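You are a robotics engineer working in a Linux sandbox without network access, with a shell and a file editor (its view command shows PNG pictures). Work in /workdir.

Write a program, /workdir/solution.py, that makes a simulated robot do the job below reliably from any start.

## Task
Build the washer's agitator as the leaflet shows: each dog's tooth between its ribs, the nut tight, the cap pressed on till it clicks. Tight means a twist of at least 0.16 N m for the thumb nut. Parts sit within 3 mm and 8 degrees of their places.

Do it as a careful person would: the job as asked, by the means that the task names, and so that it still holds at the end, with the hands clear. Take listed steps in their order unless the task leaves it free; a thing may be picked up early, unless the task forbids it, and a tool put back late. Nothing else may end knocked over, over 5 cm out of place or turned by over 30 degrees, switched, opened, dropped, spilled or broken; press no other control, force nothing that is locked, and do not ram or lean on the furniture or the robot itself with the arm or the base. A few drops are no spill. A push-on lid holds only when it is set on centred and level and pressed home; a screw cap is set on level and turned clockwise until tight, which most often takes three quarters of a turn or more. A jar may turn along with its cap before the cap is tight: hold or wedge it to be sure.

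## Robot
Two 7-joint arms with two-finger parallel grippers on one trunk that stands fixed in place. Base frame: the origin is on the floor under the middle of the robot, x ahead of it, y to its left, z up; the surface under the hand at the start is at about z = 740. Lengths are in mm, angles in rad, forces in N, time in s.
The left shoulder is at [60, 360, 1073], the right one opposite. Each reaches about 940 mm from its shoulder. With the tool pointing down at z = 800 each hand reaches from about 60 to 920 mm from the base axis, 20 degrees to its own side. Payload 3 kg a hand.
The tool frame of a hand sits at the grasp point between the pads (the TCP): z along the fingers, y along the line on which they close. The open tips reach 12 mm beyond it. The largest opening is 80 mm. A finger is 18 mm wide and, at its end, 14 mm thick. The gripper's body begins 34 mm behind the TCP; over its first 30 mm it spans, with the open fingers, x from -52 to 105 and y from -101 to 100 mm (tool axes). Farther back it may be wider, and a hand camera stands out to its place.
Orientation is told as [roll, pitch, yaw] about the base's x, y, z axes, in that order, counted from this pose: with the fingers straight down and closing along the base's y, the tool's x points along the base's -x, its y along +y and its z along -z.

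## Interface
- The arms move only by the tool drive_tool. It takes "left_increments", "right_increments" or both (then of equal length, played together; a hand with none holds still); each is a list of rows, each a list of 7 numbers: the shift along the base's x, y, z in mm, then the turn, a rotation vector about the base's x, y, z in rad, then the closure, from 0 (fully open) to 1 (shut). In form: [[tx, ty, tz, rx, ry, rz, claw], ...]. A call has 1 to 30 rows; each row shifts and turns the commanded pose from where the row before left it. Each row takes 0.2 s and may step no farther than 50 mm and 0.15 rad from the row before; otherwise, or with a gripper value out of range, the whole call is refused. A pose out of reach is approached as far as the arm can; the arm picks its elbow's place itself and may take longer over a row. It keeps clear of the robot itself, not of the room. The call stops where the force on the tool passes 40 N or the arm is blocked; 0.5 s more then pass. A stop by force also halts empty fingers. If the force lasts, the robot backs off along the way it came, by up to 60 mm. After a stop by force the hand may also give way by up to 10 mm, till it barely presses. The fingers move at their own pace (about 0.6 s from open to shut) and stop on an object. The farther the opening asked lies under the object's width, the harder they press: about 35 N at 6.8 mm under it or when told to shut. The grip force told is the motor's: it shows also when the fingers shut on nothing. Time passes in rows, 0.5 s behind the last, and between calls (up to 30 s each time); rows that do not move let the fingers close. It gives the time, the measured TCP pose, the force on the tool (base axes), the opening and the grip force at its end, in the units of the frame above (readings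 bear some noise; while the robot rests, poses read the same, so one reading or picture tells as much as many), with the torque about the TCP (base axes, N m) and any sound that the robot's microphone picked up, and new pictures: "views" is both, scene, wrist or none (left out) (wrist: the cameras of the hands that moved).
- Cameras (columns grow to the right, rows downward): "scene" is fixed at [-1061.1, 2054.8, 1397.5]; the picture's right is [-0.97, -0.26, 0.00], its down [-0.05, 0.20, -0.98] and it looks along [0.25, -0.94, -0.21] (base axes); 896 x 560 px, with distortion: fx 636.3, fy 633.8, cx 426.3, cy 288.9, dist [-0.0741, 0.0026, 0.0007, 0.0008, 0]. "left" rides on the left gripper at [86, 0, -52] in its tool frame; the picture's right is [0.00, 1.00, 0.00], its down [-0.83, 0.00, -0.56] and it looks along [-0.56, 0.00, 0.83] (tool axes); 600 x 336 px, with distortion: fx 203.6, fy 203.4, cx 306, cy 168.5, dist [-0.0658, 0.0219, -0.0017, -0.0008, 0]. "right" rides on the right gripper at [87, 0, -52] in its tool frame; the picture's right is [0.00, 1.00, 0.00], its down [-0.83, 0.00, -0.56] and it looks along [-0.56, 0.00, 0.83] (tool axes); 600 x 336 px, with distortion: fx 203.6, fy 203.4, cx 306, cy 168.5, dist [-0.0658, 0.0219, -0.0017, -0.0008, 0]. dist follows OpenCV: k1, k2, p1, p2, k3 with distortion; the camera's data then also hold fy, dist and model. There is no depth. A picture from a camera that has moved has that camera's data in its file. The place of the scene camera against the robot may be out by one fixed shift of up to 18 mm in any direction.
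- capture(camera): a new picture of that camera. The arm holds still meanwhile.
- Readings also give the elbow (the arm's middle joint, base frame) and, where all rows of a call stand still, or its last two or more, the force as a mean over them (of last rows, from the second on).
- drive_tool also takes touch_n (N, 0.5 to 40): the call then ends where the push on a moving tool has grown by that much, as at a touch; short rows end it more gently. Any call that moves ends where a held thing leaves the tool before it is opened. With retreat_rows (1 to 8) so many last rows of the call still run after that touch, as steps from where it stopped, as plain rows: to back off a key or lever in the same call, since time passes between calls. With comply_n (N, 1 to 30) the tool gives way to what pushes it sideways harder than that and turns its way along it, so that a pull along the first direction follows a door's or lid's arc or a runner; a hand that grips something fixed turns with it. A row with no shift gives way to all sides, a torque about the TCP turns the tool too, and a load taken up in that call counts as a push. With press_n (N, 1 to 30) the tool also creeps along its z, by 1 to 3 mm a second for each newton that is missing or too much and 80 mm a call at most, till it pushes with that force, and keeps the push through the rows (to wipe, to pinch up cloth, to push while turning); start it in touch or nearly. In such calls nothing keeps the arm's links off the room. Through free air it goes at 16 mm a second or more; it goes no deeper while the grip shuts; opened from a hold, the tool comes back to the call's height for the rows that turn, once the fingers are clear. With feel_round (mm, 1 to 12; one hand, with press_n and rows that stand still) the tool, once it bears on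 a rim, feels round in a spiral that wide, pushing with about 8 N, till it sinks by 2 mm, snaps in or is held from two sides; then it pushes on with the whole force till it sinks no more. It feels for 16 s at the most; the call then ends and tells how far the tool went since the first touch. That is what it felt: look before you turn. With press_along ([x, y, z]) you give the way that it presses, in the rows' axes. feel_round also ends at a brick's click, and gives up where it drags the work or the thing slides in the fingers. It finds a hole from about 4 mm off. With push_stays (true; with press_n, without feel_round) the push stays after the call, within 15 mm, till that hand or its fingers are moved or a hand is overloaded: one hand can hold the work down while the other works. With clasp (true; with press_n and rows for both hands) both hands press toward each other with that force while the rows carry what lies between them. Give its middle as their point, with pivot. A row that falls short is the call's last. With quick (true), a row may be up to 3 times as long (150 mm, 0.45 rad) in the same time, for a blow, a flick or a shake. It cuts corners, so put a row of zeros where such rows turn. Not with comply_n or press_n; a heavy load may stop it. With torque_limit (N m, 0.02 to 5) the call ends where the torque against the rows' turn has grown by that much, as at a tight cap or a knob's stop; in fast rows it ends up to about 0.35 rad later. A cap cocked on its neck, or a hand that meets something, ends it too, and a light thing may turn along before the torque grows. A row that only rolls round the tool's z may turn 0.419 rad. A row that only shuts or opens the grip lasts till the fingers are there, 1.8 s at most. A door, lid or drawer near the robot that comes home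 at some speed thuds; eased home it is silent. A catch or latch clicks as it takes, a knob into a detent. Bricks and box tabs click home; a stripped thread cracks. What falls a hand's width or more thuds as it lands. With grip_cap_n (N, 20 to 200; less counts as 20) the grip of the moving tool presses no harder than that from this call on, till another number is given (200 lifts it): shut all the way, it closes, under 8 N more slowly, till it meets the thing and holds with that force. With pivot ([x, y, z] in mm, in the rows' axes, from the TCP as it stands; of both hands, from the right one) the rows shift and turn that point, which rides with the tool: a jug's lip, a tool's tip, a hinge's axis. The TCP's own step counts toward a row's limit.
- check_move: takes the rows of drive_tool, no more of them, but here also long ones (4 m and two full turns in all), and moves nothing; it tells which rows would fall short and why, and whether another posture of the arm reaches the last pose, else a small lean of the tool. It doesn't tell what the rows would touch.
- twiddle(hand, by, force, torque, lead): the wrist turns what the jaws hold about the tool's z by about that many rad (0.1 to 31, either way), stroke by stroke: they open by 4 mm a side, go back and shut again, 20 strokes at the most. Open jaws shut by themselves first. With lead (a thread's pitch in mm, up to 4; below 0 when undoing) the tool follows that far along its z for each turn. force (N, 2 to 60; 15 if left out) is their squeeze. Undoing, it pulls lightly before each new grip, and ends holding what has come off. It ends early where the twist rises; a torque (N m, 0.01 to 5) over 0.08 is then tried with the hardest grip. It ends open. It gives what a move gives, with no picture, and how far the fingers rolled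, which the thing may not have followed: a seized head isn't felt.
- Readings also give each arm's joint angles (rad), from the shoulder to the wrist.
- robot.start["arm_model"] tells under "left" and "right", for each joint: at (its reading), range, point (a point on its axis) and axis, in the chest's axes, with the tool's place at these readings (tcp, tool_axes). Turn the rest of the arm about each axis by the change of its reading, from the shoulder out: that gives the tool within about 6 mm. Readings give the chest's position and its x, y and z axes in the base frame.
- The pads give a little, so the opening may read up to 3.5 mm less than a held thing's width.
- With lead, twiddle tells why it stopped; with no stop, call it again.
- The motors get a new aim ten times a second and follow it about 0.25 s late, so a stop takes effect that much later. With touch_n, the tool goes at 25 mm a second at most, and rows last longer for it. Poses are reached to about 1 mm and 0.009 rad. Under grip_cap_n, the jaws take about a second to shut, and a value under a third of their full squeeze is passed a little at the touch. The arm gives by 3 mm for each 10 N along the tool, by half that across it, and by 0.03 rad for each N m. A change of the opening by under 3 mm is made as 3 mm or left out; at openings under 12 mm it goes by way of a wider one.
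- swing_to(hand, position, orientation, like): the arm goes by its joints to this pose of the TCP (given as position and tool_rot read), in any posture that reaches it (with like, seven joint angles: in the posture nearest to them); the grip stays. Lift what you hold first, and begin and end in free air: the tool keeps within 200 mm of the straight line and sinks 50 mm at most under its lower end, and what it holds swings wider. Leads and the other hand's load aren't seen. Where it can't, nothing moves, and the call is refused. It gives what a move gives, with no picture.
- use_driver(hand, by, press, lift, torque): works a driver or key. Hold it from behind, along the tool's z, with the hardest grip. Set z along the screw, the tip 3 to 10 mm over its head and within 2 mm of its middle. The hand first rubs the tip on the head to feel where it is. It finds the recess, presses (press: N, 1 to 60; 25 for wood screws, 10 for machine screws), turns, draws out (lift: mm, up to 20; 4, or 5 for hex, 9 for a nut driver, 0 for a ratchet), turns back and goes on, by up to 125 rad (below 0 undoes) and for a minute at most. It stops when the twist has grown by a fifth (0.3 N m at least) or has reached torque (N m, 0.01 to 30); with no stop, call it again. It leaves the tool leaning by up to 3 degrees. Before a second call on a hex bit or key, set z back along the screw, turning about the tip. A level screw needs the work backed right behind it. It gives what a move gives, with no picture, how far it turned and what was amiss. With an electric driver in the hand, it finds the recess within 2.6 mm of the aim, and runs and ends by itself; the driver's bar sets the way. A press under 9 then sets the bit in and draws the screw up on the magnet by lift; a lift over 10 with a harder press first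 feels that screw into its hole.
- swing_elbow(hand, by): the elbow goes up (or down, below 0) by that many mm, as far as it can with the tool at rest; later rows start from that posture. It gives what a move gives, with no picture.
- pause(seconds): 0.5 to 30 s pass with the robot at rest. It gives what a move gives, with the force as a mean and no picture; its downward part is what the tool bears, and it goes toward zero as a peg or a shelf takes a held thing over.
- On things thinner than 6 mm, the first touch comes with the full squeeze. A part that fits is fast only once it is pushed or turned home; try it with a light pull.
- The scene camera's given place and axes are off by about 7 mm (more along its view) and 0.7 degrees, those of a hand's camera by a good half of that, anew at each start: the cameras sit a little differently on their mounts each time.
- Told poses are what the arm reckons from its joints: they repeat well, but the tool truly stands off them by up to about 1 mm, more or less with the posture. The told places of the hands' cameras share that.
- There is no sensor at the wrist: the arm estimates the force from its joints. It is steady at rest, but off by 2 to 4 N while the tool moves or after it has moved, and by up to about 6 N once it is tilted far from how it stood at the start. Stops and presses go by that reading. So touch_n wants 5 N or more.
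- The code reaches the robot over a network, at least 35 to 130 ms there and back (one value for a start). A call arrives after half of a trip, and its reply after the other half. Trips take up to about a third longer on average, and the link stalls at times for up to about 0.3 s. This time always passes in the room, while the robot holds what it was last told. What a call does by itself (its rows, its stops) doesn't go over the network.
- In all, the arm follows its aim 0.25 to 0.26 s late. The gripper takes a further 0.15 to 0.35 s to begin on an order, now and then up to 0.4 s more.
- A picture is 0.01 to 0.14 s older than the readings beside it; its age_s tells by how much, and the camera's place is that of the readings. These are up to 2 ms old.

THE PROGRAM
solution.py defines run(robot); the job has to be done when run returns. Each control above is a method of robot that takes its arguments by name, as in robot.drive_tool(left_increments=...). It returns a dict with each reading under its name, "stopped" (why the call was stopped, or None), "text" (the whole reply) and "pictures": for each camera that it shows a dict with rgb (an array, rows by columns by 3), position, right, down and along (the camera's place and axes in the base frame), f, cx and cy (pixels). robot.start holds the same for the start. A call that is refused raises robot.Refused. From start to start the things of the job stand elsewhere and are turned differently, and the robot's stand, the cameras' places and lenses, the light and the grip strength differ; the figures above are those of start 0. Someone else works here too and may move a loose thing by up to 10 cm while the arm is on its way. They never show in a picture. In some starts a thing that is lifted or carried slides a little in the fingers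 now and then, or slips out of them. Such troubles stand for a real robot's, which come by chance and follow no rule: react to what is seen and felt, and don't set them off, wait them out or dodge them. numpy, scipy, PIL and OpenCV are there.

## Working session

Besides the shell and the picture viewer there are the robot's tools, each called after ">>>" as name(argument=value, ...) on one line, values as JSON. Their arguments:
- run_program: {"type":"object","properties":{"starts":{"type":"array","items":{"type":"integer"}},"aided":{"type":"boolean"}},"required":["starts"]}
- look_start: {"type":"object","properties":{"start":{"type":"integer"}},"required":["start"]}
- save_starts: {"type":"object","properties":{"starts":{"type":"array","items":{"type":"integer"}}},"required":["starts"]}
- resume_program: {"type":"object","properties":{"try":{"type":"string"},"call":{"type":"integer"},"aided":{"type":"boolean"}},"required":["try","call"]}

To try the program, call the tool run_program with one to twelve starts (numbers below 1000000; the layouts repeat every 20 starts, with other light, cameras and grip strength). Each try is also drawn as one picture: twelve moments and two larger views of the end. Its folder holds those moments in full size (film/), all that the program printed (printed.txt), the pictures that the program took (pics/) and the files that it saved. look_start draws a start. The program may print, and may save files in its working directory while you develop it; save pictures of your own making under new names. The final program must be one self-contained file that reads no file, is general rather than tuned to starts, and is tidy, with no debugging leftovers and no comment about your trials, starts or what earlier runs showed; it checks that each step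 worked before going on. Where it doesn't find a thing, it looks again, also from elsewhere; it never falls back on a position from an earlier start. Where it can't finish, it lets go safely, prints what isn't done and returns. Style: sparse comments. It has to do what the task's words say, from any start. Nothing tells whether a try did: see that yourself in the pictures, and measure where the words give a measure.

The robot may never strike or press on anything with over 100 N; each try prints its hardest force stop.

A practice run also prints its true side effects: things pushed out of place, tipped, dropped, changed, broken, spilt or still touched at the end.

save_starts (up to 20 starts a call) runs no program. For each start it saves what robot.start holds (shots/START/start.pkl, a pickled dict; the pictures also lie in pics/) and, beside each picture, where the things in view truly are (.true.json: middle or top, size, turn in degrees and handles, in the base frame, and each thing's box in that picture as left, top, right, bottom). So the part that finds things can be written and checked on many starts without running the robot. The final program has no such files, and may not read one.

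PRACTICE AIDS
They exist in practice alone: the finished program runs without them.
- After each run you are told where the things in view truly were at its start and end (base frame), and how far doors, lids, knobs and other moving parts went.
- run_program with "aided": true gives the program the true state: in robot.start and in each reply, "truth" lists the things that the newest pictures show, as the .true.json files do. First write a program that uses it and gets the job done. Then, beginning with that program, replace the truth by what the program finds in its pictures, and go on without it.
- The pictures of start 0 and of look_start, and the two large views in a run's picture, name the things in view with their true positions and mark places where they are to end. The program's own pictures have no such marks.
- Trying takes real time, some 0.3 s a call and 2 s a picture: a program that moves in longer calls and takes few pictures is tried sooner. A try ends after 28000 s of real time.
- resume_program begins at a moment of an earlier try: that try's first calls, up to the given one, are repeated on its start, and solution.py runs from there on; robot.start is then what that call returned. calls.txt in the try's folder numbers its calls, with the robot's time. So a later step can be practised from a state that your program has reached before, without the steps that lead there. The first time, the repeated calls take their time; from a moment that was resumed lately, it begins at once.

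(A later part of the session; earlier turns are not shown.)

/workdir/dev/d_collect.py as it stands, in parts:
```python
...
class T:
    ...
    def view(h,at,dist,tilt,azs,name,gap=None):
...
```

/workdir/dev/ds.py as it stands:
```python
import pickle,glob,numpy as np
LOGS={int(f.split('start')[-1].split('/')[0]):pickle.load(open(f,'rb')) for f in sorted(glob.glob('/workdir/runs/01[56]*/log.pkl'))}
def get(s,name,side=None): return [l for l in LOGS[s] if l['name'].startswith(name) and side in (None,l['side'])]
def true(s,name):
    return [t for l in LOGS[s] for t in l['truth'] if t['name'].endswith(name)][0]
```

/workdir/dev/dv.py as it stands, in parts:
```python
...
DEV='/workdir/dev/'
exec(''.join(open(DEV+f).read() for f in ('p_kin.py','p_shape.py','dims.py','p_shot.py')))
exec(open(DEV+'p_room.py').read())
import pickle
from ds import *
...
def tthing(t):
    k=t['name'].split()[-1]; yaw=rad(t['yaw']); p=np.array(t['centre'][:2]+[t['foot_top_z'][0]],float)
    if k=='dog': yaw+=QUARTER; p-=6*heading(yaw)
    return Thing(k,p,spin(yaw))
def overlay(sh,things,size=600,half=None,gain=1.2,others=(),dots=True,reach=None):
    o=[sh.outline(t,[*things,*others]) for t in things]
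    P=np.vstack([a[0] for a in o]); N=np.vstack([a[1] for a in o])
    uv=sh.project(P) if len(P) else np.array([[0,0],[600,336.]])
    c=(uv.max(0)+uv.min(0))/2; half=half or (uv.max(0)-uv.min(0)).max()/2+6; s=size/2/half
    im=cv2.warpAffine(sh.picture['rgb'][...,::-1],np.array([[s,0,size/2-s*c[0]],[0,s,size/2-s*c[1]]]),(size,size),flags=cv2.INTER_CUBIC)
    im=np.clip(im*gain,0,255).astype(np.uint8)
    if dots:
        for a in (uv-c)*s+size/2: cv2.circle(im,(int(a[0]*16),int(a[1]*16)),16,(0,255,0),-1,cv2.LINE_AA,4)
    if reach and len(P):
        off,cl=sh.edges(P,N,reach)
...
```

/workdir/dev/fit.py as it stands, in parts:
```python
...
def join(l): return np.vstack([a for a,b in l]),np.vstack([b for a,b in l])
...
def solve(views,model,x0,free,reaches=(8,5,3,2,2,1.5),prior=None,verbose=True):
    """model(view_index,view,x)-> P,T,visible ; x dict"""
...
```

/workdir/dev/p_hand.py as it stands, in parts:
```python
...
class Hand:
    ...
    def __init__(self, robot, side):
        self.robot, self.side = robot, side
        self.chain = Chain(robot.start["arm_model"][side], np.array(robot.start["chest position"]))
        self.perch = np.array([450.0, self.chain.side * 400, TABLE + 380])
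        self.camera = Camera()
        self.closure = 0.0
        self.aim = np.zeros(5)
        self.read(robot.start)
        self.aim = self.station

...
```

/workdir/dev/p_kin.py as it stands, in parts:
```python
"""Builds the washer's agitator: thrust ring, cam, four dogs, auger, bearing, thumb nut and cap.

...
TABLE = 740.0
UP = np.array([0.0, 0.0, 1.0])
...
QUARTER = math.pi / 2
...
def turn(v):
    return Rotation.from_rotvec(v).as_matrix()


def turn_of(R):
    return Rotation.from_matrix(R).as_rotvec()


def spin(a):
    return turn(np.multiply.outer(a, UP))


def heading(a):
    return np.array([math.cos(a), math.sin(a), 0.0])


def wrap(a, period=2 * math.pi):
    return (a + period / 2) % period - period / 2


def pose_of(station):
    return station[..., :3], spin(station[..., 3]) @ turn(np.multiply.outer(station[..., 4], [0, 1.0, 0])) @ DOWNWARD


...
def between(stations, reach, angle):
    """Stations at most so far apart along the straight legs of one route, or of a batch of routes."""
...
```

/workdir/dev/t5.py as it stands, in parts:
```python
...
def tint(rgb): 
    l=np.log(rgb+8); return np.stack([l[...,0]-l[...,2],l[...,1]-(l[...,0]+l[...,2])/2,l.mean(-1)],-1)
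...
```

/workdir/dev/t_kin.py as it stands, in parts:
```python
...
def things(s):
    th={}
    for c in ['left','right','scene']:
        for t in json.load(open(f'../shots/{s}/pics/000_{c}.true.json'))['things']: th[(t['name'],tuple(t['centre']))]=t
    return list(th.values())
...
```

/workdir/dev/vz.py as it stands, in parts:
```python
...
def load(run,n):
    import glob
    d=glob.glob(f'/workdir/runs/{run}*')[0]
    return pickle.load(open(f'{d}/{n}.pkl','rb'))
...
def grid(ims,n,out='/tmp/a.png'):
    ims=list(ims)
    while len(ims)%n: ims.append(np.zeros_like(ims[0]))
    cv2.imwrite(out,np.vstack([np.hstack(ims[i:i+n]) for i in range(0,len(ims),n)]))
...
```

```bash
cd /workdir/dev; cat > p_shape.py <<'EOF'


# ---------------------------------------------------------------- shapes

def lathe(*profile, at=(0.0, 0.0)):
    """Corners of a round solid with a convex profile of (radius, height) pairs."""
    sides = 4 * math.ceil(2 * math.sqrt(max(r for r, _ in profile)))
    a = np.arange(sides) * 2 * math.pi / sides
    return np.vstack([np.c_[at[0] + r * np.cos(a), at[1] + r * np.sin(a), np.full(sides, z)] for r, z in profile])


def rod(radius, foot, top, at=(0.0, 0.0)):
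    return lathe((radius, foot), (radius, top), at=at)


def box(low, high):
    return np.array(list(itertools.product(*zip(low, high))), float)


def plate(profile, half):
    """Corners of a solid with a profile of (x, z) pairs, so far to either side of y = 0."""
    return np.array([(x, y, z) for x, z in profile for y in (-half, half)], float)


def fourfold(*solids):
    """Copies of the solids on the four diagonals."""
    return [solid @ spin((k + 0.5) * QUARTER).T for k in range(4) for solid in solids]


class Shape:
    """A union of convex solids, each given by its corners. Plain ones show no edges; mouths are rims of holes."""

    def __init__(self, solids, plain=(), mouths=()):
        self.solids = [*solids, *plain]
        self.low, self.high = np.vstack(self.solids).min(0), np.vstack(self.solids).max(0)
        self.planes = [np.unique(ConvexHull(corners).equations.round(5), axis=0) for corners in self.solids]
        edges = [[a, b, UP, UP] for mouth in mouths for a, b in zip(mouth, np.roll(mouth, 1, axis=0))]
        for corners in solids:
            hull = ConvexHull(corners)
            for i, k in np.argwhere(hull.neighbors > np.arange(len(hull.neighbors))[:, None]):
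                faces = hull.equations[[i, hull.neighbors[i, k]], :3]
                if faces[0] @ faces[1] < 0.99999:
                    edges.append([*corners[np.delete(hull.simplices[i], k)], *faces])
        a, b, one, other = np.array(edges).transpose(1, 0, 2)
        count = np.ceil(np.linalg.norm(b - a, axis=1) / (1.5 + np.linalg.norm(self.high - self.low) / 60)).astype(int)
        of = np.repeat(np.arange(len(count)), count)
        self.spans = ((b - a) / count[:, None])[of]
        self.points = a[of] + self.spans * np.concatenate([np.arange(n) + 0.5 for n in count])[:, None]
        self.faces = np.stack([one, other])[:, of]
        bend = (one * other).sum(1)[of]
        self.sharp = (bend < 0.7) | (bend == 1)
        self.middle = (solids[0].min(0) + solids[0].max(0)) / 2
        self.size = (solids[0].max(0) - solids[0].min(0))[:2].min()

    def skin(self, scale, count=40):
        """Points along the edges of the first solid, drawn in or out from its middle."""
        own = np.flatnonzero(abs((self.points @ self.planes[0][:, :3].T + self.planes[0][:, 3]).max(1)) < 0.01)
        lengths = np.cumsum(np.linalg.norm(self.spans[own], axis=1) * self.sharp[own])
        picked = own[np.searchsorted(lengths, (np.arange(count) + 0.5) / count * lengths[-1])]
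        return self.middle + (self.points[picked] - self.middle) * scale

    def distance(self, points):
        outside = np.linalg.norm(points - np.clip(points, self.low, self.high), axis=-1)
        near = outside < 100
        close = np.c_[points[near], np.ones(near.sum())].astype(np.float32)
        outside[near] = np.min([(planes.astype(np.float32) @ close.T).max(0) for planes in self.planes], axis=0)
        return outside

    def hides(self, points, eye, margin):
        """Which of the points lie behind or in the solids, as seen from the eye."""
        hidden = np.zeros(len(points), bool)
        for planes in self.planes:
            here = points @ planes[:, :3].T + planes[:, 3] - margin
            slope = planes[:, :3] @ eye + planes[:, 3] - margin - here + 1e-9
            cross = -here / slope
            hidden |= np.where(slope < 0, cross, 0).max(1).clip(0) < np.where(slope > 0, cross, 1).min(1).clip(None, 1)
        return hidden

    def outline(self, eye):
        """Points of the edges that show from the eye, and the piece of edge that each stands for."""
        front = ((eye - self.points) * self.faces).sum(2) > 0
        shown = np.flatnonzero((front[0] != front[1]) | (front[0] & self.sharp))
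        shown = shown[~self.hides(self.points[shown], eye, -0.2)]
        return self.points[shown], self.spans[shown]


@dataclass(eq=False)
class Kind:
    """A kind of thing. Its colour is given as ranges of warmth, greenness and brightness beside the table's wood."""
    name: str
    shape: Shape
    colour: tuple
    yaws: tuple = (0.0,)
    count: int = 1


PALE = ((-0.5, -0.16), (-0.03, 0.06), (-0.9, 1))
QUARTER_TURN = np.arange(12) * QUARTER / 12
TRAY_FLOOR = 4.0
TRAY = Kind("tray", Shape([np.vstack([rod(14, 0, 10, (x, y)) for x in (-141, 141) for y in (-111, 111)])]),
            ((-1.05, -0.56), (0, 0.15), (-3, 1)), np.arange(16) * math.pi / 16, 2)
LEAFLET = Kind("leaflet", Shape([plate([(0, 3), (3, 1), (154, 265), (151, 267)], 211)], [plate([(10, 0), (193, 0), (154, 260)], 190)]),
               PALE, np.arange(-5, 6) * 0.12)
BASE = Kind("base", Shape([lathe((100, 0), (100, 3.6), (72, 15)), rod(47.8, 20, 75), rod(40.5, 75, 78.8), box((-8, -8, 70), (8, 8, 100)),
                           lathe((7.45, 90), (7.45, 187.3), (6.45, 188.3)), lathe((3.75, 180), (3.75, 202.2), (2.95, 203)),
                           *fourfold(plate([(40, 4), (97, 4), (95.1, 23.9), (60, 63.6), (47, 68.7), (40, 68.7)], 2.4))],
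                          [lathe((72, 15), (50, 31))]), PALE, QUARTER_TURN)
RING = Kind("thrust ring", Shape([rod(24, 0, 8)], mouths=[lathe((11.9, 8))]), ((-0.58, -0.2), (-0.06, 0.08), (-3, -0.7)))
CAM = Kind("cam", Shape([rod(41, 0, 5.9), rod(15, 3, 17.8),
                         *fourfold(rod(3, 3, 16.8, (30, 0)), box((23.1, 11, 3), (25, 16.4, 9.5)), box((35, 11, 3), (36.9, 16.4, 9.5)))],
                        mouths=[box((-8.3, -8.3, 17.8), (8.3, 8.3, 17.8))[[0, 2, 6, 4]]]), ((-0.22, 0.35), (0.016, 0.08), (-1.6, 1)), QUARTER_TURN)
DOG = Kind("dog", Shape([np.vstack([rod(6.5, 0, 17.3), plate([(18.3, 0), (18.3, 17.3)], 2.25)])], mouths=[lathe((3.35, 17.3))]),
           ((0.25, 2), (-0.8, -0.06), (-3, 1)), np.arange(12) * math.pi / 6, 4)
AUGER = Kind("auger", Shape([lathe((48.1, 0), (48.1, 47.8), (23, 70.8)), rod(23, 50, 97.7), rod(25.1, 97.7, 105),
                             lathe((25, 95.2), (27, 97.7), (25, 100.2))], [rod(63, 8, 38)], [lathe((7.8, 105))]), PALE)
BEARING = Kind("bearing", Shape([rod(16, 0, 7.2)], mouths=[lathe((8.2, 7.2))]), ((-0.3, 1.2), (0.05, 0.3), (-3, 1)))
NUT = Kind("thumb nut", Shape([rod(15.45, 0, 14.2)], mouths=[lathe((4.25, 14.2))]), ((-0.58, -0.2), (-0.06, 0.08), (-3, -0.2)))
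CAP = Kind("cap", Shape([lathe((28.65, 0), (28.65, 37.9), (27.6, 40), (13, 45.2), (0, 46))]), ((-2, -0.55), (0.22, 0.8), (-3, 1)))
KINDS = (TRAY, BASE, LEAFLET, AUGER, CAM, CAP, RING, NUT, BEARING, DOG)


class Thing:
    """A thing at a pose; its origin is the middle of its underside. Its riders move along with it."""

    def __init__(self, kind, p, R):
        self.kind, self.shape, self.p, self.R = kind, kind.shape, np.array(p, float), R
        self.riders = []

    @property
    def yaw(self):
        return math.atan2(self.R[1, 0], self.R[0, 0])

    @property
    def parts(self):
        return [self] + [part for rider in self.riders for part in rider.parts]

    def local(self, points):
        return (points - self.p) @ self.R

    def world(self, points):
        return points @ self.R.T + self.p

    def put(self, p, R):
        origin, change = self.p, R @ self.R.T
        for part in self.parts:
            part.p, part.R = p + change @ (part.p - origin), turn(turn_of(change @ part.R))
        return self

    def copy(self):
        twin = Thing(self.kind, self.p, self.R)
        twin.riders = [rider.copy() for rider in self.riders]
        return twin
EOF
cat > p_shot.py <<'EOF'


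# ---------------------------------------------------------------- seeing

def sample(image, pixels):
    return cv2.remap(image, pixels.astype(np.float32), None, cv2.INTER_CUBIC, borderMode=cv2.BORDER_REPLICATE)


def finger_boxes(gap):
    """Boxes around the fingers, in the tool's frame."""
    half = [((-9, 0, -5), (9, 14.5, 11)), ((-9, 0, -13), (9, 20.5, -5)), ((-9, 9, -36), (9, 27, -13))]
    return [(box(*corners) + [0, gap / 2, 0]) * [1, side, 1] for corners in half for side in (-1, 1)]


class Camera:
    """What is learnt about a hand's camera: its shift and turn on the mount, and how it renders the table's wood."""

    def __init__(self):
        self.mount = np.zeros(6)
        self.doubt = 7.0
        self.wood = None


class Shot:
    """A picture from a hand's camera."""

    def __init__(self, picture, camera, tool, gap):
        self.picture, self.camera, self.tool = picture, camera, tool
        axes = np.c_[picture["right"], picture["down"], picture["along"]]
        self.told = np.array(picture["position"]), turn(turn_of(axes))
        self.fingers = Shape(finger_boxes(gap))
        rgb = cv2.GaussianBlur(picture["rgb"].astype(np.float32), (0, 0), 0.6)
        self.bands = rgb @ np.float32([[0.3, 0.7, -0.4], [0.3, -0.7, -0.4], [0.3, 0.0, 0.8]])
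        self.tint = np.log(cv2.GaussianBlur(rgb, (0, 0), 0.6) + 8) @ np.float32([[1, -0.65, 1 / 3], [0, 1, 1 / 3], [-1, -0.35, 1 / 3]])
        if camera.wood is None:
            camera.wood = self.wood()

    def wood(self):
        """The tint of the table, which is the warmest large surface."""
        spots = np.stack(np.meshgrid(np.arange(350, 700, 10), np.arange(-450, 450, 10), TABLE), -1).reshape(-1, 3)
        tints = sample(self.tint, self.project(spots[self.sees(spots)])[None])[0]
        return np.median(tints[abs(tints[:, 0] - np.percentile(tints[:, 0], 85)) < 0.15], axis=0)

    @property
    def pose(self):
        p, R = self.told
        return p + R @ self.camera.mount[:3], R @ turn(self.camera.mount[3:])

    def project(self, points):
        p, R = self.pose
        local = (points - p) @ R
        x, y = np.moveaxis(np.clip(local[..., :2] / np.maximum(local[..., 2:], 1), -2.2, 2.2), -1, 0)
        k1, k2, p1, p2, k3 = self.picture["dist"]
        r2 = x * x + y * y
        scale = 1 + r2 * (k1 + r2 * (k2 + r2 * k3))
        return np.stack([self.picture["f"] * (x * scale + 2 * p1 * x * y + p2 * (r2 + 2 * x * x)) + self.picture["cx"],
                         self.picture["fy"] * (y * scale + 2 * p2 * x * y + p1 * (r2 + 2 * y * y)) + self.picture["cy"]], -1)

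    def sees(self, points, others=()):
        """Which of the points are in the picture and hidden neither by the fingers nor by the other things."""
        eye, (p, R) = self.pose[0], self.tool
        pixels = self.project(points)
        seen = ((pixels > 3) & (pixels < np.array(self.tint.shape[1::-1]) - 4)).all(1)
        seen[seen] = ~self.fingers.hides((points[seen] - p) @ R, (eye - p) @ R, 0.5 + self.camera.doubt / 2)
        for other in others:
            if other.kind is not TRAY:
                seen[seen] = ~other.shape.hides(other.local(points[seen]), other.local(eye), 0.6)
        return seen

    def outline(self, thing, others=()):
        """The points of a thing's edges that show, their normals in the picture and their lengths in pixels."""
        around = {part for other in [thing, *others] for part in other.parts}
        pieces = []
        for part in thing.parts:
            points, spans = part.shape.outline(part.local(self.pose[0]))
            points, spans = part.world(points), spans @ part.R.T
            pieces.append(np.stack([points, spans])[:, self.sees(points, around - {part})])
        points, spans = np.concatenate(pieces, 1)
        along = self.project(points + spans / 2) - self.project(points - spans / 2)
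        lengths = np.linalg.norm(along, axis=1) + 1e-9
        return points, along[:, ::-1] * [-1, 1] / lengths[:, None], lengths

    def edges(self, points, normals, reach):
        """How many pixels along each normal the clearest edge lies, and how clear it is (0 to 1)."""
        if not len(points):
            return np.zeros((2, 0))
        steps = np.arange(-reach - 1, reach + 1.1, 0.5)
        lines = self.project(points)[:, None] + normals[:, None] * steps[:, None]
        profile = np.mean([sample(self.bands, lines + k * normals[:, None, ::-1] * [-1, 1]) for k in (-1, 0, 1)], axis=0)
        slope = np.linalg.norm(profile[:, 2:] - profile[:, :-2], axis=2) / np.sqrt(profile[..., :1].mean(1) + 10)
        left, middle, right = slope[:, :-2], slope[:, 1:-1], slope[:, 2:]
        merit = np.where((middle >= left) & (middle >= right), middle * np.exp(-(steps[2:-2] / reach) ** 2), 0)
        best = np.arange(len(points)), merit.argmax(1)
        offsets = steps[2:-2][best[1]] + 0.25 * ((left - right) / np.minimum(left - 2 * middle + right, -1e-6))[best].clip(-1, 1)
        return offsets, np.where(merit[best] > 0, np.clip((middle[best] - 0.15) / 0.5, 0, 1), 0)

    def match(self, thing, others=()):
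        """The share of a thing's outline that lies on edges in the picture."""
        points, normals, lengths = self.outline(thing, others)
        offsets, clarity = self.edges(points, normals, 1.5)
        return (lengths * clarity * np.exp(-offsets ** 2)).sum() / (lengths.sum() + 5)

    def likeness(self, kind):
        """A picture that is 1 where the colour is the kind's, 0 where it is not, and 0.5 over the fingers and the margin."""
        low, high = np.array(kind.colour).T + self.camera.wood
        like = ((self.tint > low) & (self.tint < high)).all(2).astype(np.float32)
        for corners in self.fingers.solids:
            outline = cv2.convexHull(self.project(corners @ self.tool[1].T + self.tool[0]).astype(np.int32))
            cv2.fillConvexPoly(like, outline, 0.5)
        like[[0, -1]] = like[:, [0, -1]] = 0.5
        return like

    def read(self, image, points):
        u, v = np.moveaxis(self.project(points).round().astype(int), -1, 0)
        return image[v.clip(0, image.shape[0] - 1), u.clip(0, image.shape[1] - 1)]

    def shows(self, thing, others=()):
        """Whether the thing is there by its edges and colour; None where too little of it is in view."""
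        skin = thing.world(thing.shape.skin(0.8))
        skin = skin[self.sees(skin, {part for other in others for part in other.parts} - set(thing.parts))]
        if len(skin) < 12:
            return None
        return bool(self.match(thing, others) > 0.45 and self.read(self.likeness(thing.kind), skin).mean() > 0.4)


def fit(shots, things, leeway, reaches, others=(), calibrate=False):
    """Moves the things, within their leeway in their own axes, till their edges lie on those in the shots."""
    camera = shots[0].camera
    spread = np.r_[np.resize(leeway, 6 * len(things)), np.repeat([6, 0.008], 3) * calibrate] + 1e-7
    total = np.r_[np.zeros(6 * len(things)), camera.mount * calibrate]
    for reach in reaches:
        slopes, offsets, weights = [], [], []
        for shot, (k, thing) in itertools.product(shots, enumerate(things)):
            points, normals, lengths = shot.outline(thing, [*things, *others])
            offset, clarity = shot.edges(points, normals, reach)
            moved = shot.project(points[:, None] + 0.01 * np.eye(3)) - shot.project(points)[:, None]
            pull = (moved * normals[:, None]).sum(2) / 0.01
            eye, R = shot.pose
            slope = np.zeros((len(points), len(total)))
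            slope[:, 6 * k:6 * k + 6] = np.c_[pull @ thing.R, np.cross(points - thing.p, pull) @ thing.R]
            slope[:, -6:] = -np.c_[pull @ R, np.cross(points - eye, pull) @ R]
            slopes.append(slope * spread)
            offsets.append(offset)
            weights.append(clarity * lengths)
        J, offsets, weights = np.vstack(slopes), np.concatenate(offsets), np.concatenate(weights)
        step, scale = np.zeros(len(total)), max(0.4, reach / 5)
        for wider in (4, 2, 1, 1, 1):
            w = weights / (1 + ((offsets - J @ step) / (scale * wider)) ** 2) ** 2 / (2 * scale) ** 2
            step = np.linalg.solve(J.T @ (J * w[:, None]) + np.eye(len(total)), J.T @ (w * offsets) - total / spread)
        total += step * spread
        for thing, move in zip(things, (step * spread).reshape(-1, 6)):
            thing.put(thing.world(move[:3]), thing.R @ turn(move[3:]))
        if calibrate:
            camera.mount = total[-6:].copy()
EOF
cat > p_room.py <<'EOF'


# ---------------------------------------------------------------- the things on the table

class Room:
    """The things on the table, as they were last seen."""

    def __init__(self, things=()):
        self.things = list(things)

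    def without(self, *things):
        return Room(t for t in self.things if t not in things)

    def all(self, kind):
        return [t for t in self.things if t.kind is kind]

    def floor(self, kind, spots):
        """The height of what a thing of this kind would stand on at each of the spots."""
        height = np.full(len(spots), TABLE)
        for tray in self.all(TRAY) if kind not in (TRAY, BASE, LEAFLET) else ():
            inside = (abs(tray.local(np.c_[spots[:, :2], height])) < tray.shape.high)[:, :2].all(1)
            height[inside] = TABLE + TRAY_FLOOR
        return height

    def stand(self, shot, thing, reaches):
        """Fits a thing that stands upright; tells whether the shot shows it there."""
        thing.put(np.r_[thing.p[:2], self.floor(thing.kind, thing.p[None])], spin(thing.yaw))
        fit([shot], [thing], [20, 20, shot.camera.doubt, 0, 0, 0.4 * (len(thing.kind.yaws) > 1)], reaches, self.things)
        return shot.shows(thing, self.things)

    def confirm(self, shot, thing):
        """Whether a known thing is still about where it was (None: out of view); if so its pose is renewed."""
        twin = thing.copy()
        seen = self.without(thing).stand(shot, twin, (5, 3, 2, 1.5, 1.5))
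        if seen:
            thing.put(twin.p, twin.R)
        return seen

    def search(self, shot, model):
        """Yields the things like the model that the shot shows where nothing is known to be."""
        kind, shape = model.kind, model.shape
        like, step = shot.likeness(kind), min(shape.size / 6, 15)
        spots = np.stack(np.meshgrid(np.arange(200, 950, step), np.arange(-620, 620, step), 0.0), -1).reshape(-1, 3)
        spots[:, 2] = self.floor(kind, spots) + shape.middle[2]
        inner, outer = shape.skin(0.78) - shape.middle, shape.skin(1.3) - shape.middle
        spots = spots[shot.read(like, spots[:, None] + shape.skin(0.7, 6) - shape.middle).mean(1) > 0.55]
        spots = spots[shot.sees(spots, self.things) | (kind is LEAFLET)]
        scores = np.array([shot.read(like, spots[:, None] + inner @ R.T).mean(1) - 0.7 * shot.read(like, spots[:, None] + outer @ R.T).mean(1)
                           for R in spin(np.array(kind.yaws))])
        for _ in range(3 + kind.count):
            if not (scores > 0.3).any():
                return
            near = np.linalg.norm(spots - spots[scores.max(0).argmax()], axis=1) < shape.size * 0.7
            tries = []
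            for yaw, score in zip(kind.yaws, scores[:, near]):
                if score.max() > scores.max() - 0.25:
                    tries.append(model.copy().put(spots[near][score.argmax()] - spin(yaw) @ shape.middle, spin(yaw)))
                    self.stand(shot, tries[-1], (6, 4, 2.5))
            scores[:, near] = 0
            best = max(tries, key=lambda thing: shot.match(thing, self.things))
            if self.stand(shot, best, (3, 2, 1.5, 1.5)):
                yield best

    def update(self, shot, kinds):
        """Looks for things of these kinds, known or not, and gives those that the shot shows."""
        shown = []
        for kind in kinds:
            seen = {thing: self.confirm(shot, thing) for thing in self.all(kind)}
            shown += [thing for thing in seen if seen[thing]]
            gone = [thing for thing in seen if not seen[thing]]
            unknown = kind.count - sum(part.kind is kind for thing in self.things for part in thing.parts)
            if not unknown and False not in seen.values():
                continue
            model = gone[0] if gone else Thing(kind, np.zeros(3), np.eye(3))
            rest = self.without(*gone)
            for new in itertools.islice(rest.search(shot, model), unknown + len(gone)):
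                rest.things.append(new)
                if unknown:
                    unknown -= 1
                    self.things.append(new)
                    shown.append(new)
                else:
                    old = min(gone, key=lambda thing: np.linalg.norm(thing.p - new.p) + 200 * (seen[thing] is None))
                    gone.remove(old)
                    yaw = old.yaw + wrap(new.yaw - old.yaw, QUARTER) if kind is BASE else new.yaw
                    shown.append(old.put(new.p, spin(yaw)))
        return shown

    def distance(self, points):
        least = np.full(points.shape[:-1], 500.0)
        for part in (part for thing in self.things for part in thing.parts if part.kind is not TRAY):
            least = np.minimum(least, part.shape.distance(part.local(points)))
        return least

    def clearance(self, routes, points):
        """The least distance that points of the tool keep from everything, along each of the routes."""
        least = np.full(len(routes), 500.0)
        for step in [routes[:, 0]] + between(routes, 30, 0.3):
            p, R = pose_of(step)
            least = np.minimum(least, self.distance(p[:, None] + points @ R.transpose(0, 2, 1)).min(1))
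        return least
EOF
python3 - <<'EOF'
s=open('dv.py').read()
s=s.replace("('p_kin.py','p_shape.py','dims.py','p_shot.py')","('p_kin.py','p_shape.py','p_shot.py','p_room.py')").replace("exec(open(DEV+'p_room.py').read())\n","")
s=s.replace("""    if k=='dog': yaw+=QUARTER; p-=6*heading(yaw)
    return Thing(k,p,spin(yaw))""","""    if k=='dog': yaw+=QUARTER; p-=6*heading(yaw)
    if k=='tray': yaw+=QUARTER
    if k=='leaflet': yaw+=QUARTER; p-=95*heading(yaw)
    return Thing(KN[k],p,spin(yaw))
KN={k.name.split()[-1]:k for k in KINDS}
PERIOD=dict(base=QUARTER,cam=QUARTER,tray=math.pi,dog=2*math.pi,leaflet=2*math.pi)
def error(t,truth):
    k=t.kind.name.split()[-1]
    c=[tthing(a) for a in truth if a['name'].split()[-1]==k]
    if not c: return np.full(4,999.)
    b=min(c,key=lambda b:np.linalg.norm(b.p-t.p))
    return np.r_[t.p-b.p,np.degrees(wrap(t.yaw-b.yaw,PERIOD[k])) if k in PERIOD else 0]""")
open('dv.py','w').write(s)
EOF
cat > t7.py <<'EOF'
from dv import *
import time
for s in LOGS:
  for side in('left','right'):
    cam=Camera(); l=get(s,'wide',side)[0]; sh=shot(l,cam); room=Room(); t=time.time()
    room.update(sh,KINDS)
    print(s,side,round(time.time()-t,1),cam.wood,' '.join('%s %.0f/%.0f %.2f;'%(t.kind.name.split()[-1],np.hypot(*error(t,l['truth'])[:2]),error(t,l['truth'])[3],sh.match(t,room.things)) for t in room.things))
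EOF
export OMP_NUM_THREADS=1 OPENBLAS_NUM_THREADS=1; python3 t7.py
```

```text
0 left 2.5 [ 0.489 -0.01   4.923] tray 8/-0 0.85; tray 5/-0 0.91; base 7/-7 0.55; auger 5/0 0.73; cam 6/-1 0.76; cap 2/0 0.87; ring 5/0 0.79; nut 516/0 0.49; bearing 5/0 0.79; dog 8/-5 0.68; dog 7/-3 0.67; dog 8/-1 0.81; dog 9/1 0.80;
0 right 2.0 [ 0.412 -0.014  5.049] tray 5/-1 0.94; tray 7/-0 0.92; base 7/4 0.75; leaflet 559/-16 0.51; cam 4/-1 0.50; cap 8/0 0.86; ring 6/0 0.88; nut 8/0 0.82; bearing 8/0 0.85; dog 9/1 0.85; dog 7/-1 0.82; dog 8/-3 0.87; dog 3/1 0.53;
16 left 1.3 [ 0.342 -0.01   4.956] tray 631/7 0.82; tray 5/0 0.92; base 3/0 0.82; leaflet 532/-5 0.65; auger 4/0 0.80; cam 2/0 0.78; cap 6/0 0.86; ring 5/0 0.83; nut 5/0 0.85; bearing 6/0 0.90;
16 right 2.2 [ 0.315 -0.006  4.997] tray 11/1 0.53; tray 4/1 0.91; base 8/27 0.68; leaflet 14/0 0.57; cam 7/-0 0.48; cap 5/0 0.85; ring 7/0 0.87; nut 5/0 0.84; bearing 6/0 0.83; dog 9/-1 0.88; dog 9/1 0.90; dog 11/1 0.85; dog 8/-1 0.83;
10 left 1.8 [ 0.286 -0.003  5.01 ] tray 3/0 0.87; tray 6/0 0.85; base 5/1 0.72; leaflet 591/8 0.55; cam 5/0 0.74; cap 9/0 0.87; ring 5/0 0.84; nut 501/0 0.47; bearing 8/0 0.80; dog 3/-0 0.69; dog 2/2 0.81;
10 right 2.1 [0.304 0.005 5.169] tray 7/0 0.94; tray 3/-0 0.89; base 3/5 0.75; leaflet 505/8 0.50; cam 5/-0 0.80; cap 1/0 0.87; ring 6/0 0.87; nut 1/0 0.80; bearing 1/0 0.83; dog 6/-0 0.85; dog 5/-2 0.86;
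13 left 2.2 [ 0.31  -0.001  4.899] tray 4/-0 0.94; tray 5/-0 0.88; base 5/-0 0.75; leaflet 9/1 0.88; cam 4/-1 0.80; cap 6/0 0.86; ring 4/0 0.83; nut 5/0 0.82; bearing 7/0 0.88; dog 4/-2 0.77; dog 4/-3 0.80; dog 5/-0 0.84; dog 342/93 0.45;
13 right 1.5 [ 0.315 -0.025  5.079] tray 5/-0 0.86; tray 607/-1 0.82; base 4/-1 0.85; leaflet 522/5 0.53; auger 2/0 0.80; cam 1/-0 0.81; cap 2/0 0.87; ring 3/0 0.86; nut 4/0 0.84; bearing 3/0 0.78;
3 left 2.8 [ 0.357 -0.033  4.919] tray 5/0 0.92; tray 1/0 0.69; base 3/-0 0.78; cap 6/0 0.89; ring 2/0 0.77; nut 513/0 0.51; bearing 9/0 0.88; dog 7/-3 0.68; dog 8/-1 0.76; dog 8/-1 0.82; dog 6/0 0.72;
3 right 2.5 [ 0.309 -0.03   5.07 ] tray 5/1 0.96; tray 7/0 0.90; base 5/-0 0.78; auger 7/0 0.49; cam 9/0 0.81; cap 28/0 0.46; ring 5/0 0.88; nut 8/0 0.82; bearing 8/0 0.87; dog 6/-2 0.90; dog 6/0 0.89; dog 6/0 0.87; dog 5/-1 0.88;
6 left 2.8 [0.285 0.002 4.875] tray 4/-1 0.92; tray 4/-1 0.92; base 3/-1 0.79; leaflet 18/-0 0.92; cam 5/-2 0.79; cap 4/0 0.90; ring 6/0 0.81; bearing 3/0 0.91; dog 5/-1 0.87; dog 5/-3 0.81; dog 8/0 0.87; dog 8/-1 0.90;
6 right 2.7 [ 0.313 -0.008  5.109] tray 2/0 0.96; tray 1/-0 0.95; base 2/-0 0.78; cam 3/0 0.81; cap 14/0 0.58; ring 3/0 0.90; nut 2/0 0.78; bearing 2/0 0.94; dog 3/0 0.86; dog 3/-0 0.85; dog 3/1 0.88; dog 3/1 0.88;
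8 left 2.6 [ 0.396 -0.009  4.67 ] tray 2/-0 0.90; tray 5/-1 0.91; base 3/-4 0.70; cam 3/-1 0.75; cap 4/0 0.85; ring 5/0 0.81; nut 413/0 0.54; bearing 3/0 0.73; dog 4/-2 0.78; dog 4/-0 0.71; dog 5/-2 0.86; dog 6/1 0.81;
8 right 2.7 [ 0.344 -0.008  4.955] tray 2/0 0.87; tray 8/-0 0.95; base 5/4 0.75; leaflet 24/1 0.69; cam 9/0 0.81; cap 9/0 0.92; ring 4/0 0.88; nut 9/0 0.82; bearing 8/0 0.90; dog 9/1 0.88; dog 8/2 0.90; dog 7/-2 0.88; dog 7/0 0.79;
```

```bash
cd /workdir/dev; export OMP_NUM_THREADS=1 OPENBLAS_NUM_THREADS=1; cat >> dv.py <<'EOF'
def full(sh,things,scale=1,like=None):
    im=sh.picture['rgb'][...,::-1].copy()
    if like is not None: im=(im*(0.35+0.65*sh.likeness(like)[...,None])).astype(np.uint8)
    im=cv2.resize(im,None,fx=scale,fy=scale,interpolation=cv2.INTER_CUBIC)
    for t in things:
        for a in (sh.project(sh.outline(t,things)[0])+.5)*scale: 
            if 0<=a[1]<im.shape[0] and 0<=a[0]<im.shape[1]: im[int(a[1]),int(a[0])]=(0,255,0)
    return cv2.rotate(im,cv2.ROTATE_180)
EOF
cat > t7.py <<'EOF'
from dv import *
ims=[]
for s,side in((16,'left'),(3,'left'),(0,'left')):
    cam=Camera(); l=get(s,'wide',side)[0]; sh=shot(l,cam); room=Room()
    room.update(sh,KINDS)
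    print([(t.kind.name,t.p.round()) for t in room.things if abs(error(t,l['truth'])[:2]).max()>30])
    ims+=[full(sh,room.things),full(sh,[],like=AUGER),full(sh,[],like=CAM)]
grid(ims,3)
EOF
python3 t7.py
```

```text
[('tray', array([444., 343., 739.])), ('leaflet', array([249., 322., 740.]))]
[('thumb nut', array([820.,  60., 741.]))]
[('thumb nut', array([778.,  60., 740.]))]
```

View /tmp/a.png

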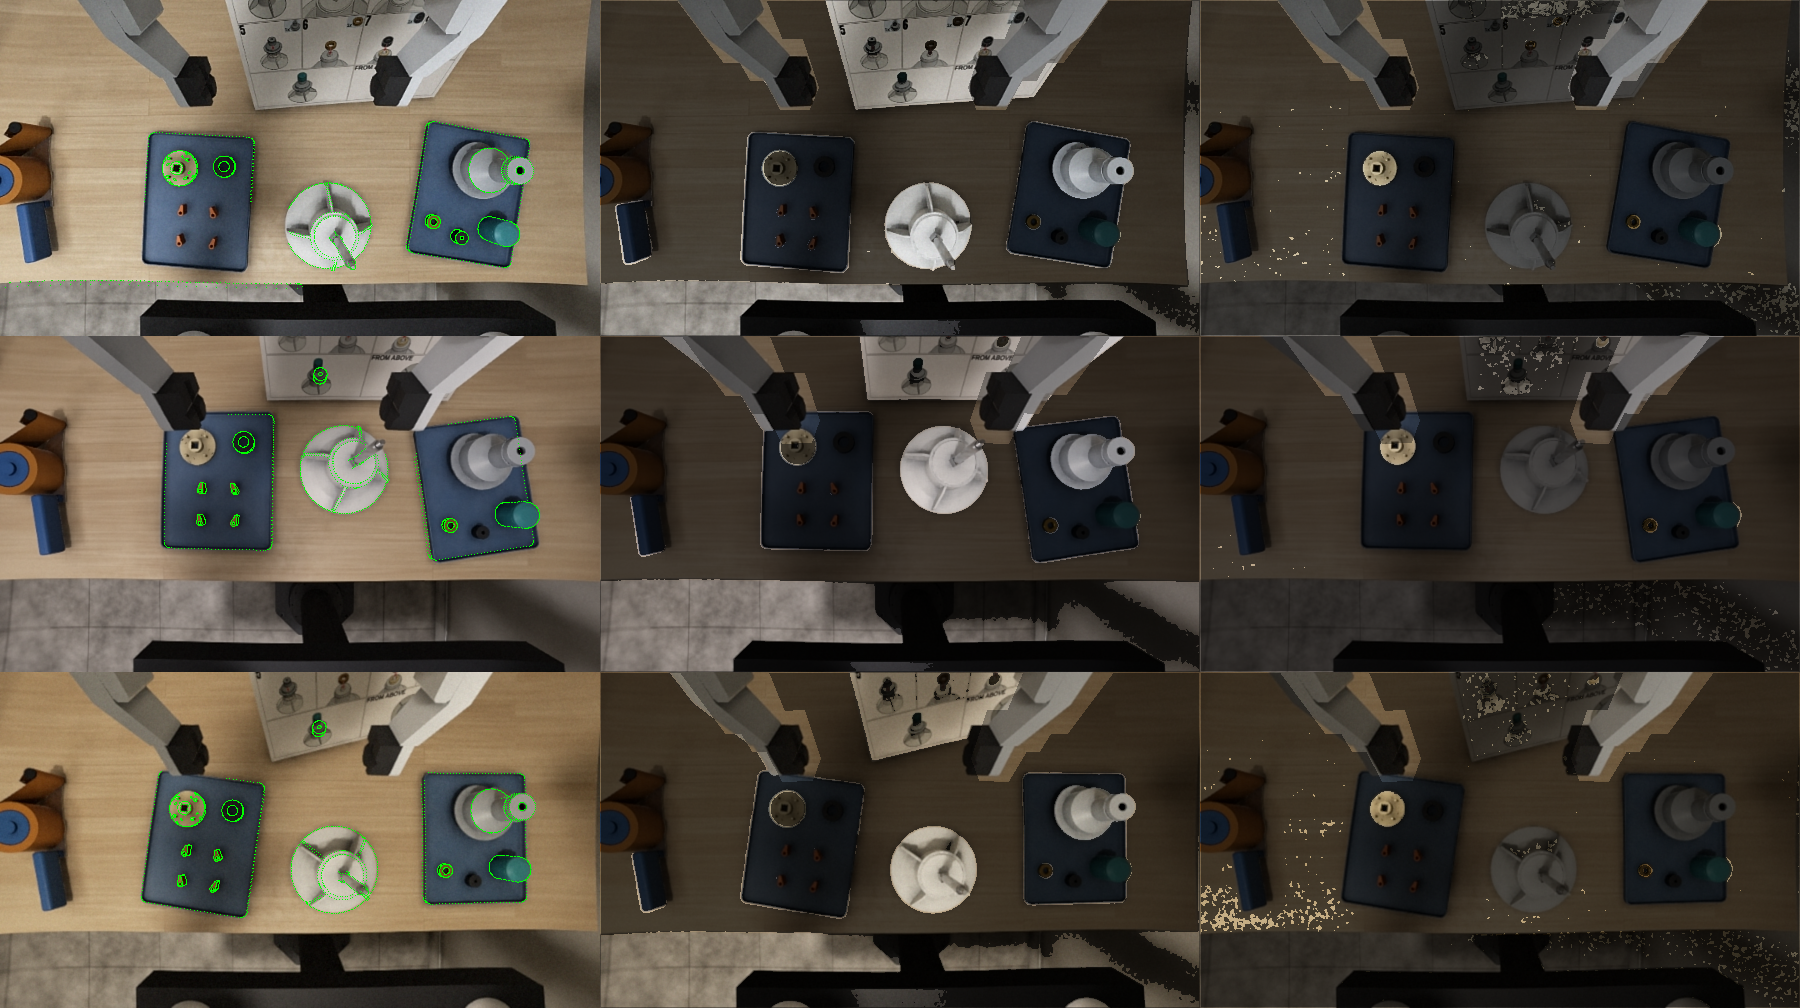

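```bash
cd /workdir/dev; export OMP_NUM_THREADS=1 OPENBLAS_NUM_THREADS=1; python3 - <<'EOF'
s=open('p_shape.py').read()
s=s.replace("""    count: int = 1
""","""    count: int = 1
    bulk: float = 1.0
""").replace("[lathe((7.8, 105))]), PALE)","[lathe((7.8, 105))]), PALE, bulk=1.3)")
s=s.replace('''"""A kind of thing. Its colour is given as ranges of warmth, greenness and brightness beside the table's wood."""''','''"""A kind of thing. Its colour is given as ranges of warmth, greenness and brightness beside the table's wood,
    and its bulk is how much wider than its first solid it looks."""''')
open('p_shape.py','w').write(s)
s=open('p_shot.py').read()
s=s.replace("self.match(thing, others) > 0.45","self.match(thing, others) > 0.55")
s+='''

def calibrate(shots, base, trays):
    """Finds how the camera sits on its mount from shots of the base and trays; tells whether all shots agree."""
    leeway = [20, 20, 1, 0, 0, 0.3]
    fit(shots, [base, *trays], leeway, (12, 10, 8, 6, 4), calibrate=True)
    base.put(base.p, max(spin(base.yaw + wrap(QUARTER_TURN, QUARTER)),
                         key=lambda R: sum(shot.match(base.copy().put(base.p, R)) for shot in shots)))
    for thing in (base, *trays):
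        thing.put(np.r_[thing.p[:2], TABLE], thing.R)
    fit(shots, [base, *trays], leeway, (4, 3, 2, 2, 1.5, 1.5), calibrate=True)
    return min(shot.match(base) for shot in shots) > 0.5
'''
open('p_shot.py','w').write(s)
s=open('p_room.py').read()
a=s.index("    def search("); b=s.index("    def distance(")
s=s[:a]+'''    def search(self, shot, model):
        """The things like the model that the shot shows where nothing is known to be, the clearest first."""
        kind, shape = model.kind, model.shape
        like, step = shot.likeness(kind), min(shape.size / 6, 15)
        ahead = np.arange(650, 1050, step) if kind is LEAFLET else np.arange(260, 900, step)
        spots = np.stack(np.meshgrid(ahead, np.arange(-620, 620, step), 0.0), -1).reshape(-1, 3)
        spots[:, 2] = self.floor(kind, spots) + shape.middle[2]
        if kind is not LEAFLET:
            spots = spots[shot.read(like, spots[:, None] + shape.skin(0.7, 6) - shape.middle).mean(1) > 0.55]
            spots = spots[shot.sees(spots, [part for thing in self.things for part in thing.parts])]
        inner, outer = (shape.skin(scale * kind.bulk) - shape.middle for scale in (0.78, 1.3))
        scores = np.array([shot.read(like, spots[:, None] + inner @ R.T).mean(1) - 0.7 * shot.read(like, spots[:, None] + outer @ R.T).mean(1)
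                           for R in spin(np.array(kind.yaws))])
        found = []
        for _ in range(4 + kind.count):
            if not (scores > 0.25).any():
                break
            near = np.linalg.norm(spots - spots[scores.max(0).argmax()], axis=1) < shape.size * 0.7
            tries = []
            for yaw, score in zip(kind.yaws, scores[:, near]):
                if score.max() > scores.max() - 0.25:
                    tries.append(model.copy().put(spots[near][score.argmax()] - spin(yaw) @ shape.middle, spin(yaw)))
                    self.stand(shot, tries[-1], (8, 5, 3) if shape.size > 50 else (5, 3, 2))
            scores[:, near] = 0
            best = max(tries, key=lambda thing: shot.match(thing, self.things))
            if self.stand(shot, best, (3, 2, 1.5, 1.5)):
                found.append(best)
        found.sort(key=lambda thing: -shot.match(thing, self.things))
        return [t for k, t in enumerate(found) if all(np.linalg.norm(t.p - other.p) > 0.9 * shape.size for other in found[:k])]

    def update(self, shot, kinds):
        """Looks for things of these kinds, known or not, and gives those that the shot shows."""
        shown = []
        for kind in kinds:
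            seen = {thing: self.confirm(shot, thing) for thing in self.all(kind)}
            shown += [thing for thing in seen if seen[thing]]
            gone = [thing for thing in seen if not seen[thing]]
            unknown = kind.count - sum(part.kind is kind for thing in self.things for part in thing.parts)
            if not unknown and False not in seen.values():
                continue
            model = gone[0] if gone else Thing(kind, np.zeros(3), np.eye(3))
            for k, new in enumerate(self.without(*gone).search(shot, model)[:unknown + len(gone)]):
                if k < unknown:
                    self.things.append(new)
                    shown.append(new)
                else:
                    old = min(gone, key=lambda thing: np.linalg.norm(thing.p - new.p) + 200 * (seen[thing] is None))
                    gone.remove(old)
                    shown.append(old.put(new.p, spin(old.yaw + wrap(new.yaw - old.yaw, QUARTER) if kind is BASE else new.yaw)))
        return shown

'''+s[b:]
open('p_room.py','w').write(s)
EOF
cat > t7.py <<'EOF'
from dv import *
import time
WW=pickle.load(open('W.pkl','rb'))
def rep(room,sh,truth): return ' '.join('%s %.1f/%.0f %.2f;'%(t.kind.name.split()[-1][:4],np.hypot(*error(t,truth)[:2]),error(t,truth)[3],sh.match(t,room.things)) for t in room.things)
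for s in LOGS:
  for side in('left','right'):
    truth=[t for l in LOGS[s] if l['name'].startswith(('wide','tray')) for t in l['truth']]
    cam=Camera(); l=get(s,'wide',side)[0]; sh=shot(l,cam); room=Room(); t=time.time()
    room.update(sh,(TRAY,BASE))
    shots=[shot(l,cam) for l in get(s,'base',side) if l['name'][-1] in '012345']
    ok=calibrate(shots,room.all(BASE)[0],room.all(TRAY)); cam.doubt=0.7
    print(s,side,ok,len(shots),round(time.time()-t,1),(cam.mount-WW[s,side][0])*[1,1,1,57.3,57.3,57.3],np.round([a.match(room.all(BASE)[0]) for a in shots],2),error(room.all(BASE)[0],truth))
    room.update(sh,KINDS)
    print('    ',len(room.things),rep(room,sh,truth))
EOF
python3 t7.py
```

```text
0 left True 5 2.9 [-0.308  0.592 -1.55   0.038  0.066  0.15 ] [0.87 0.79 0.79 0.69 0.71] [ 0.415  0.928 -0.041  0.063]
     14 tray 1.1/-0 0.91; tray 2.1/-1 0.88; base 1.1/-0 0.78; leaf 176.2/-0 0.63; auge 1.1/0 0.74; cam 2.1/-1 0.77; cap 1.1/0 0.84; ring 0.7/0 0.75; nut 1.8/0 0.79; bear 0.5/0 0.79; dog 2.8/1 0.82; dog 2.8/-0 0.82; dog 2.6/-5 0.69; dog 1.9/-3 0.66;
0 right True 5 2.6 [ 0.092  0.389 -1.474 -0.012  0.059 -0.004] [0.83 0.76 0.81 0.77 0.79] [ 0.092 -0.179 -0.032  0.065]
     14 tray 2.2/-0 0.95; tray 1.9/-0 0.92; base 1.1/0 0.80; leaf 81.7/-0 0.64; auge 1.6/0 0.77; cam 1.0/0 0.77; cap 2.3/0 0.86; ring 1.5/0 0.87; nut 1.3/0 0.80; bear 1.6/0 0.83; dog 3.0/-2 0.88; dog 1.9/-2 0.87; dog 2.7/-1 0.86; dog 2.0/-2 0.82;
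16 left True 6 2.6 [-0.544  0.276 -1.757 -0.004  0.107 -0.095] [0.89 0.85 0.82 0.8  0.79 0.77] [ 0.007 -0.959  0.049  0.483]
     14 tray 4.2/0 0.93; tray 1.5/1 0.84; base 2.2/0 0.83; leaf 87.6/-0 0.89; auge 3.2/0 0.81; cam 0.4/0 0.78; cap 3.3/0 0.86; ring 0.6/0 0.77; nut 3.2/0 0.85; bear 2.8/0 0.90; dog 1.6/0 0.87; dog 1.1/0 0.85; dog 1.4/-0 0.85; dog 1.4/-1 0.84;
16 right True 5 2.2 [-0.71   0.133 -1.782 -0.01   0.182  0.006] [0.85 0.74 0.83 0.77 0.75] [-0.73  -1.084  0.193  0.334]
     14 tray 1.8/0 0.89; base 2.1/0 0.81; tray 1.4/1 0.96; leaf 144.8/-0 0.73; auge 2.2/0 0.74; cam 1.8/-0 0.79; cap 2.2/0 0.83; ring 2.5/0 0.88; nut 2.0/0 0.84; bear 2.0/0 0.84; dog 3.1/1 0.89; dog 2.5/-0 0.89; dog 2.6/2 0.85; dog 2.4/-1 0.83;
10 left True 5 2.4 [-0.241  0.402 -1.454 -0.025  0.041  0.152] [0.82 0.77 0.82 0.76 0.72] [ 0.431 -0.327 -0.075  0.416]
     14 tray 0.3/0 0.91; tray 2.3/0 0.90; base 1.3/0 0.73; leaf 1.2/0 0.97; auge 0.8/0 0.68; cam 0.7/-0 0.74; cap 1.9/0 0.85; ring 0.5/0 0.82; nut 1.1/0 0.82; bear 1.4/0 0.77; dog 0.7/-0 0.83; dog 0.7/2 0.81; dog 0.7/1 0.72; dog 0.4/-1 0.70;
10 right True 6 2.5 [ 0.046  0.46  -0.247  0.022 -0.004  0.006] [0.83 0.74 0.82 0.74 0.72 0.72] [-0.588 -0.855 -0.635  0.387]
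     14 tray 1.4/0 0.96; tray 1.7/0 0.88; base 1.6/0 0.78; leaf 46.4/0 0.81; auge 1.7/0 0.71; cam 1.3/-0 0.78; cap 2.8/0 0.87; ring 0.6/0 0.87; nut 2.0/0 0.79; bear 2.1/0 0.82; dog 0.1/-1 0.89; dog 0.5/-2 0.86; dog 0.3/-0 0.85; dog 0.3/-1 0.81;
13 left True 5 2.2 [-0.58  -0.004 -1.486 -0.06   0.075  0.014] [0.85 0.82 0.84 0.75 0.74] [-1.145 -0.666 -0.55  -0.467]
     12 tray 1.9/-0 0.94; tray 2.6/-0 0.90; base 2.5/-0 0.76; leaf 2.6/-0 0.97; cam 1.9/-1 0.80; cap 2.1/0 0.85; ring 2.2/0 0.81; nut 1.9/0 0.82; bear 2.8/0 0.86; dog 2.8/-1 0.84; dog 2.1/-3 0.79; dog 1.6/-2 0.77;
13 right True 6 2.3 [ 0.489  0.399 -1.389 -0.017 -0.046  0.099] [0.88 0.81 0.87 0.78 0.82 0.76] [ 0.286  0.369 -0.073 -0.605]
     14 tray 2.1/-1 0.93; tray 0.2/-0 0.80; base 0.9/-1 0.86; leaf 44.9/-0 0.84; auge 1.2/0 0.80; cam 1.0/-0 0.78; cap 1.5/0 0.88; ring 1.7/0 0.85; nut 1.2/0 0.85; bear 1.6/0 0.79; dog 1.8/-0 0.90; dog 2.3/-0 0.88; dog 2.0/-1 0.87; dog 2.2/-1 0.83;
3 left True 4 2.3 [ 0.105  0.465 -1.696  0.036  0.02   0.058] [0.82 0.77 0.73 0.71] [-0.474  1.128  0.012 -0.282]
     13 tray 0.5/0 0.88; tray 1.5/0 0.93; base 0.7/-0 0.79; leaf 145.2/-0 0.64; auge 0.9/0 0.70; cam 1.9/-0 0.78; cap 0.8/0 0.86; ring 1.0/0 0.77; bear 1.2/0 0.86; dog 2.9/-2 0.83; dog 2.2/-1 0.77; dog 1.8/0 0.73; dog 2.2/-0 0.69;
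3 right True 4 2.3 [ 0.636  0.313 -1.047 -0.024 -0.016 -0.02 ] [0.78 0.82 0.74 0.81] [ 0.47   0.905 -0.413 -0.328]
     12 tray 2.7/0 0.95; tray 0.6/0 0.92; base 1.8/-0 0.78; auge 1.0/0 0.76; cam 2.6/-0 0.79; ring 2.9/0 0.88; nut 1.1/0 0.80; bear 0.7/0 0.84; dog 4.2/-2 0.90; dog 3.7/-0 0.89; dog 3.4/-1 0.87; dog 3.5/0 0.86;
6 left True 5 2.3 [-0.043  0.652 -1.064  0.039 -0.005  0.188] [0.9  0.84 0.83 0.76 0.78] [-0.632 -0.067 -0.698 -0.554]
     13 tray 0.6/-0 0.93; tray 2.5/-1 0.92; base 1.2/-1 0.83; leaf 1.3/-0 0.97; cam 0.4/-1 0.79; cap 2.2/0 0.90; ring 0.2/0 0.83; nut 2.4/0 0.85; bear 2.2/0 0.91; dog 0.1/-1 0.90; dog 1.3/-0 0.86; dog 0.3/1 0.84; dog 0.9/-2 0.83;
6 right True 3 2.1 [-0.254  0.084 -1.157 -0.043  0.119 -0.256] [0.86 0.8  0.81] [ 0.655  0.611 -0.412 -0.252]
     14 tray 2.1/0 0.95; tray 1.0/-0 0.95; base 1.8/-0 0.77; leaf 134.4/0 0.59; auge 0.6/0 0.81; cam 3.6/0 0.79; cap 13.6/0 0.58; ring 3.6/0 0.90; nut 0.2/0 0.78; bear 0.5/0 0.93; dog 3.9/0 0.89; dog 3.4/1 0.88; dog 3.3/-1 0.87; dog 3.9/0 0.86;
8 left True 5 2.5 [-0.746  0.494 -1.721 -0.012  0.102  0.079] [0.84 0.83 0.78 0.73 0.72] [ 0.524  0.968 -0.304  0.472]
     13 tray 1.1/0 0.88; tray 1.7/-0 0.93; base 0.3/0 0.78; auge 0.9/0 0.71; cam 1.5/-1 0.76; cap 0.4/0 0.85; ring 0.8/0 0.77; nut 0.3/0 0.82; bear 0.4/0 0.75; dog 2.1/-2 0.85; dog 1.6/1 0.81; dog 1.6/-1 0.78; dog 1.9/0 0.72;
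8 right True 6 2.4 [-0.126  0.009 -2.176 -0.149  0.001  0.021] [0.82 0.84 0.85 0.79 0.82 0.61] [ 0.882 -0.441  1.175  0.293]
     13 tray 2.2/-1 0.95; tray 3.4/0 0.95; base 1.5/0 0.82; leaf 112.7/0 0.82; auge 1.1/0 0.80; cam 4.0/-0 0.76; ring 4.1/0 0.88; nut 1.7/0 0.81; bear 0.9/0 0.90; dog 3.7/2 0.90; dog 3.8/-2 0.88; dog 3.9/1 0.87; dog 3.8/0 0.79;
```

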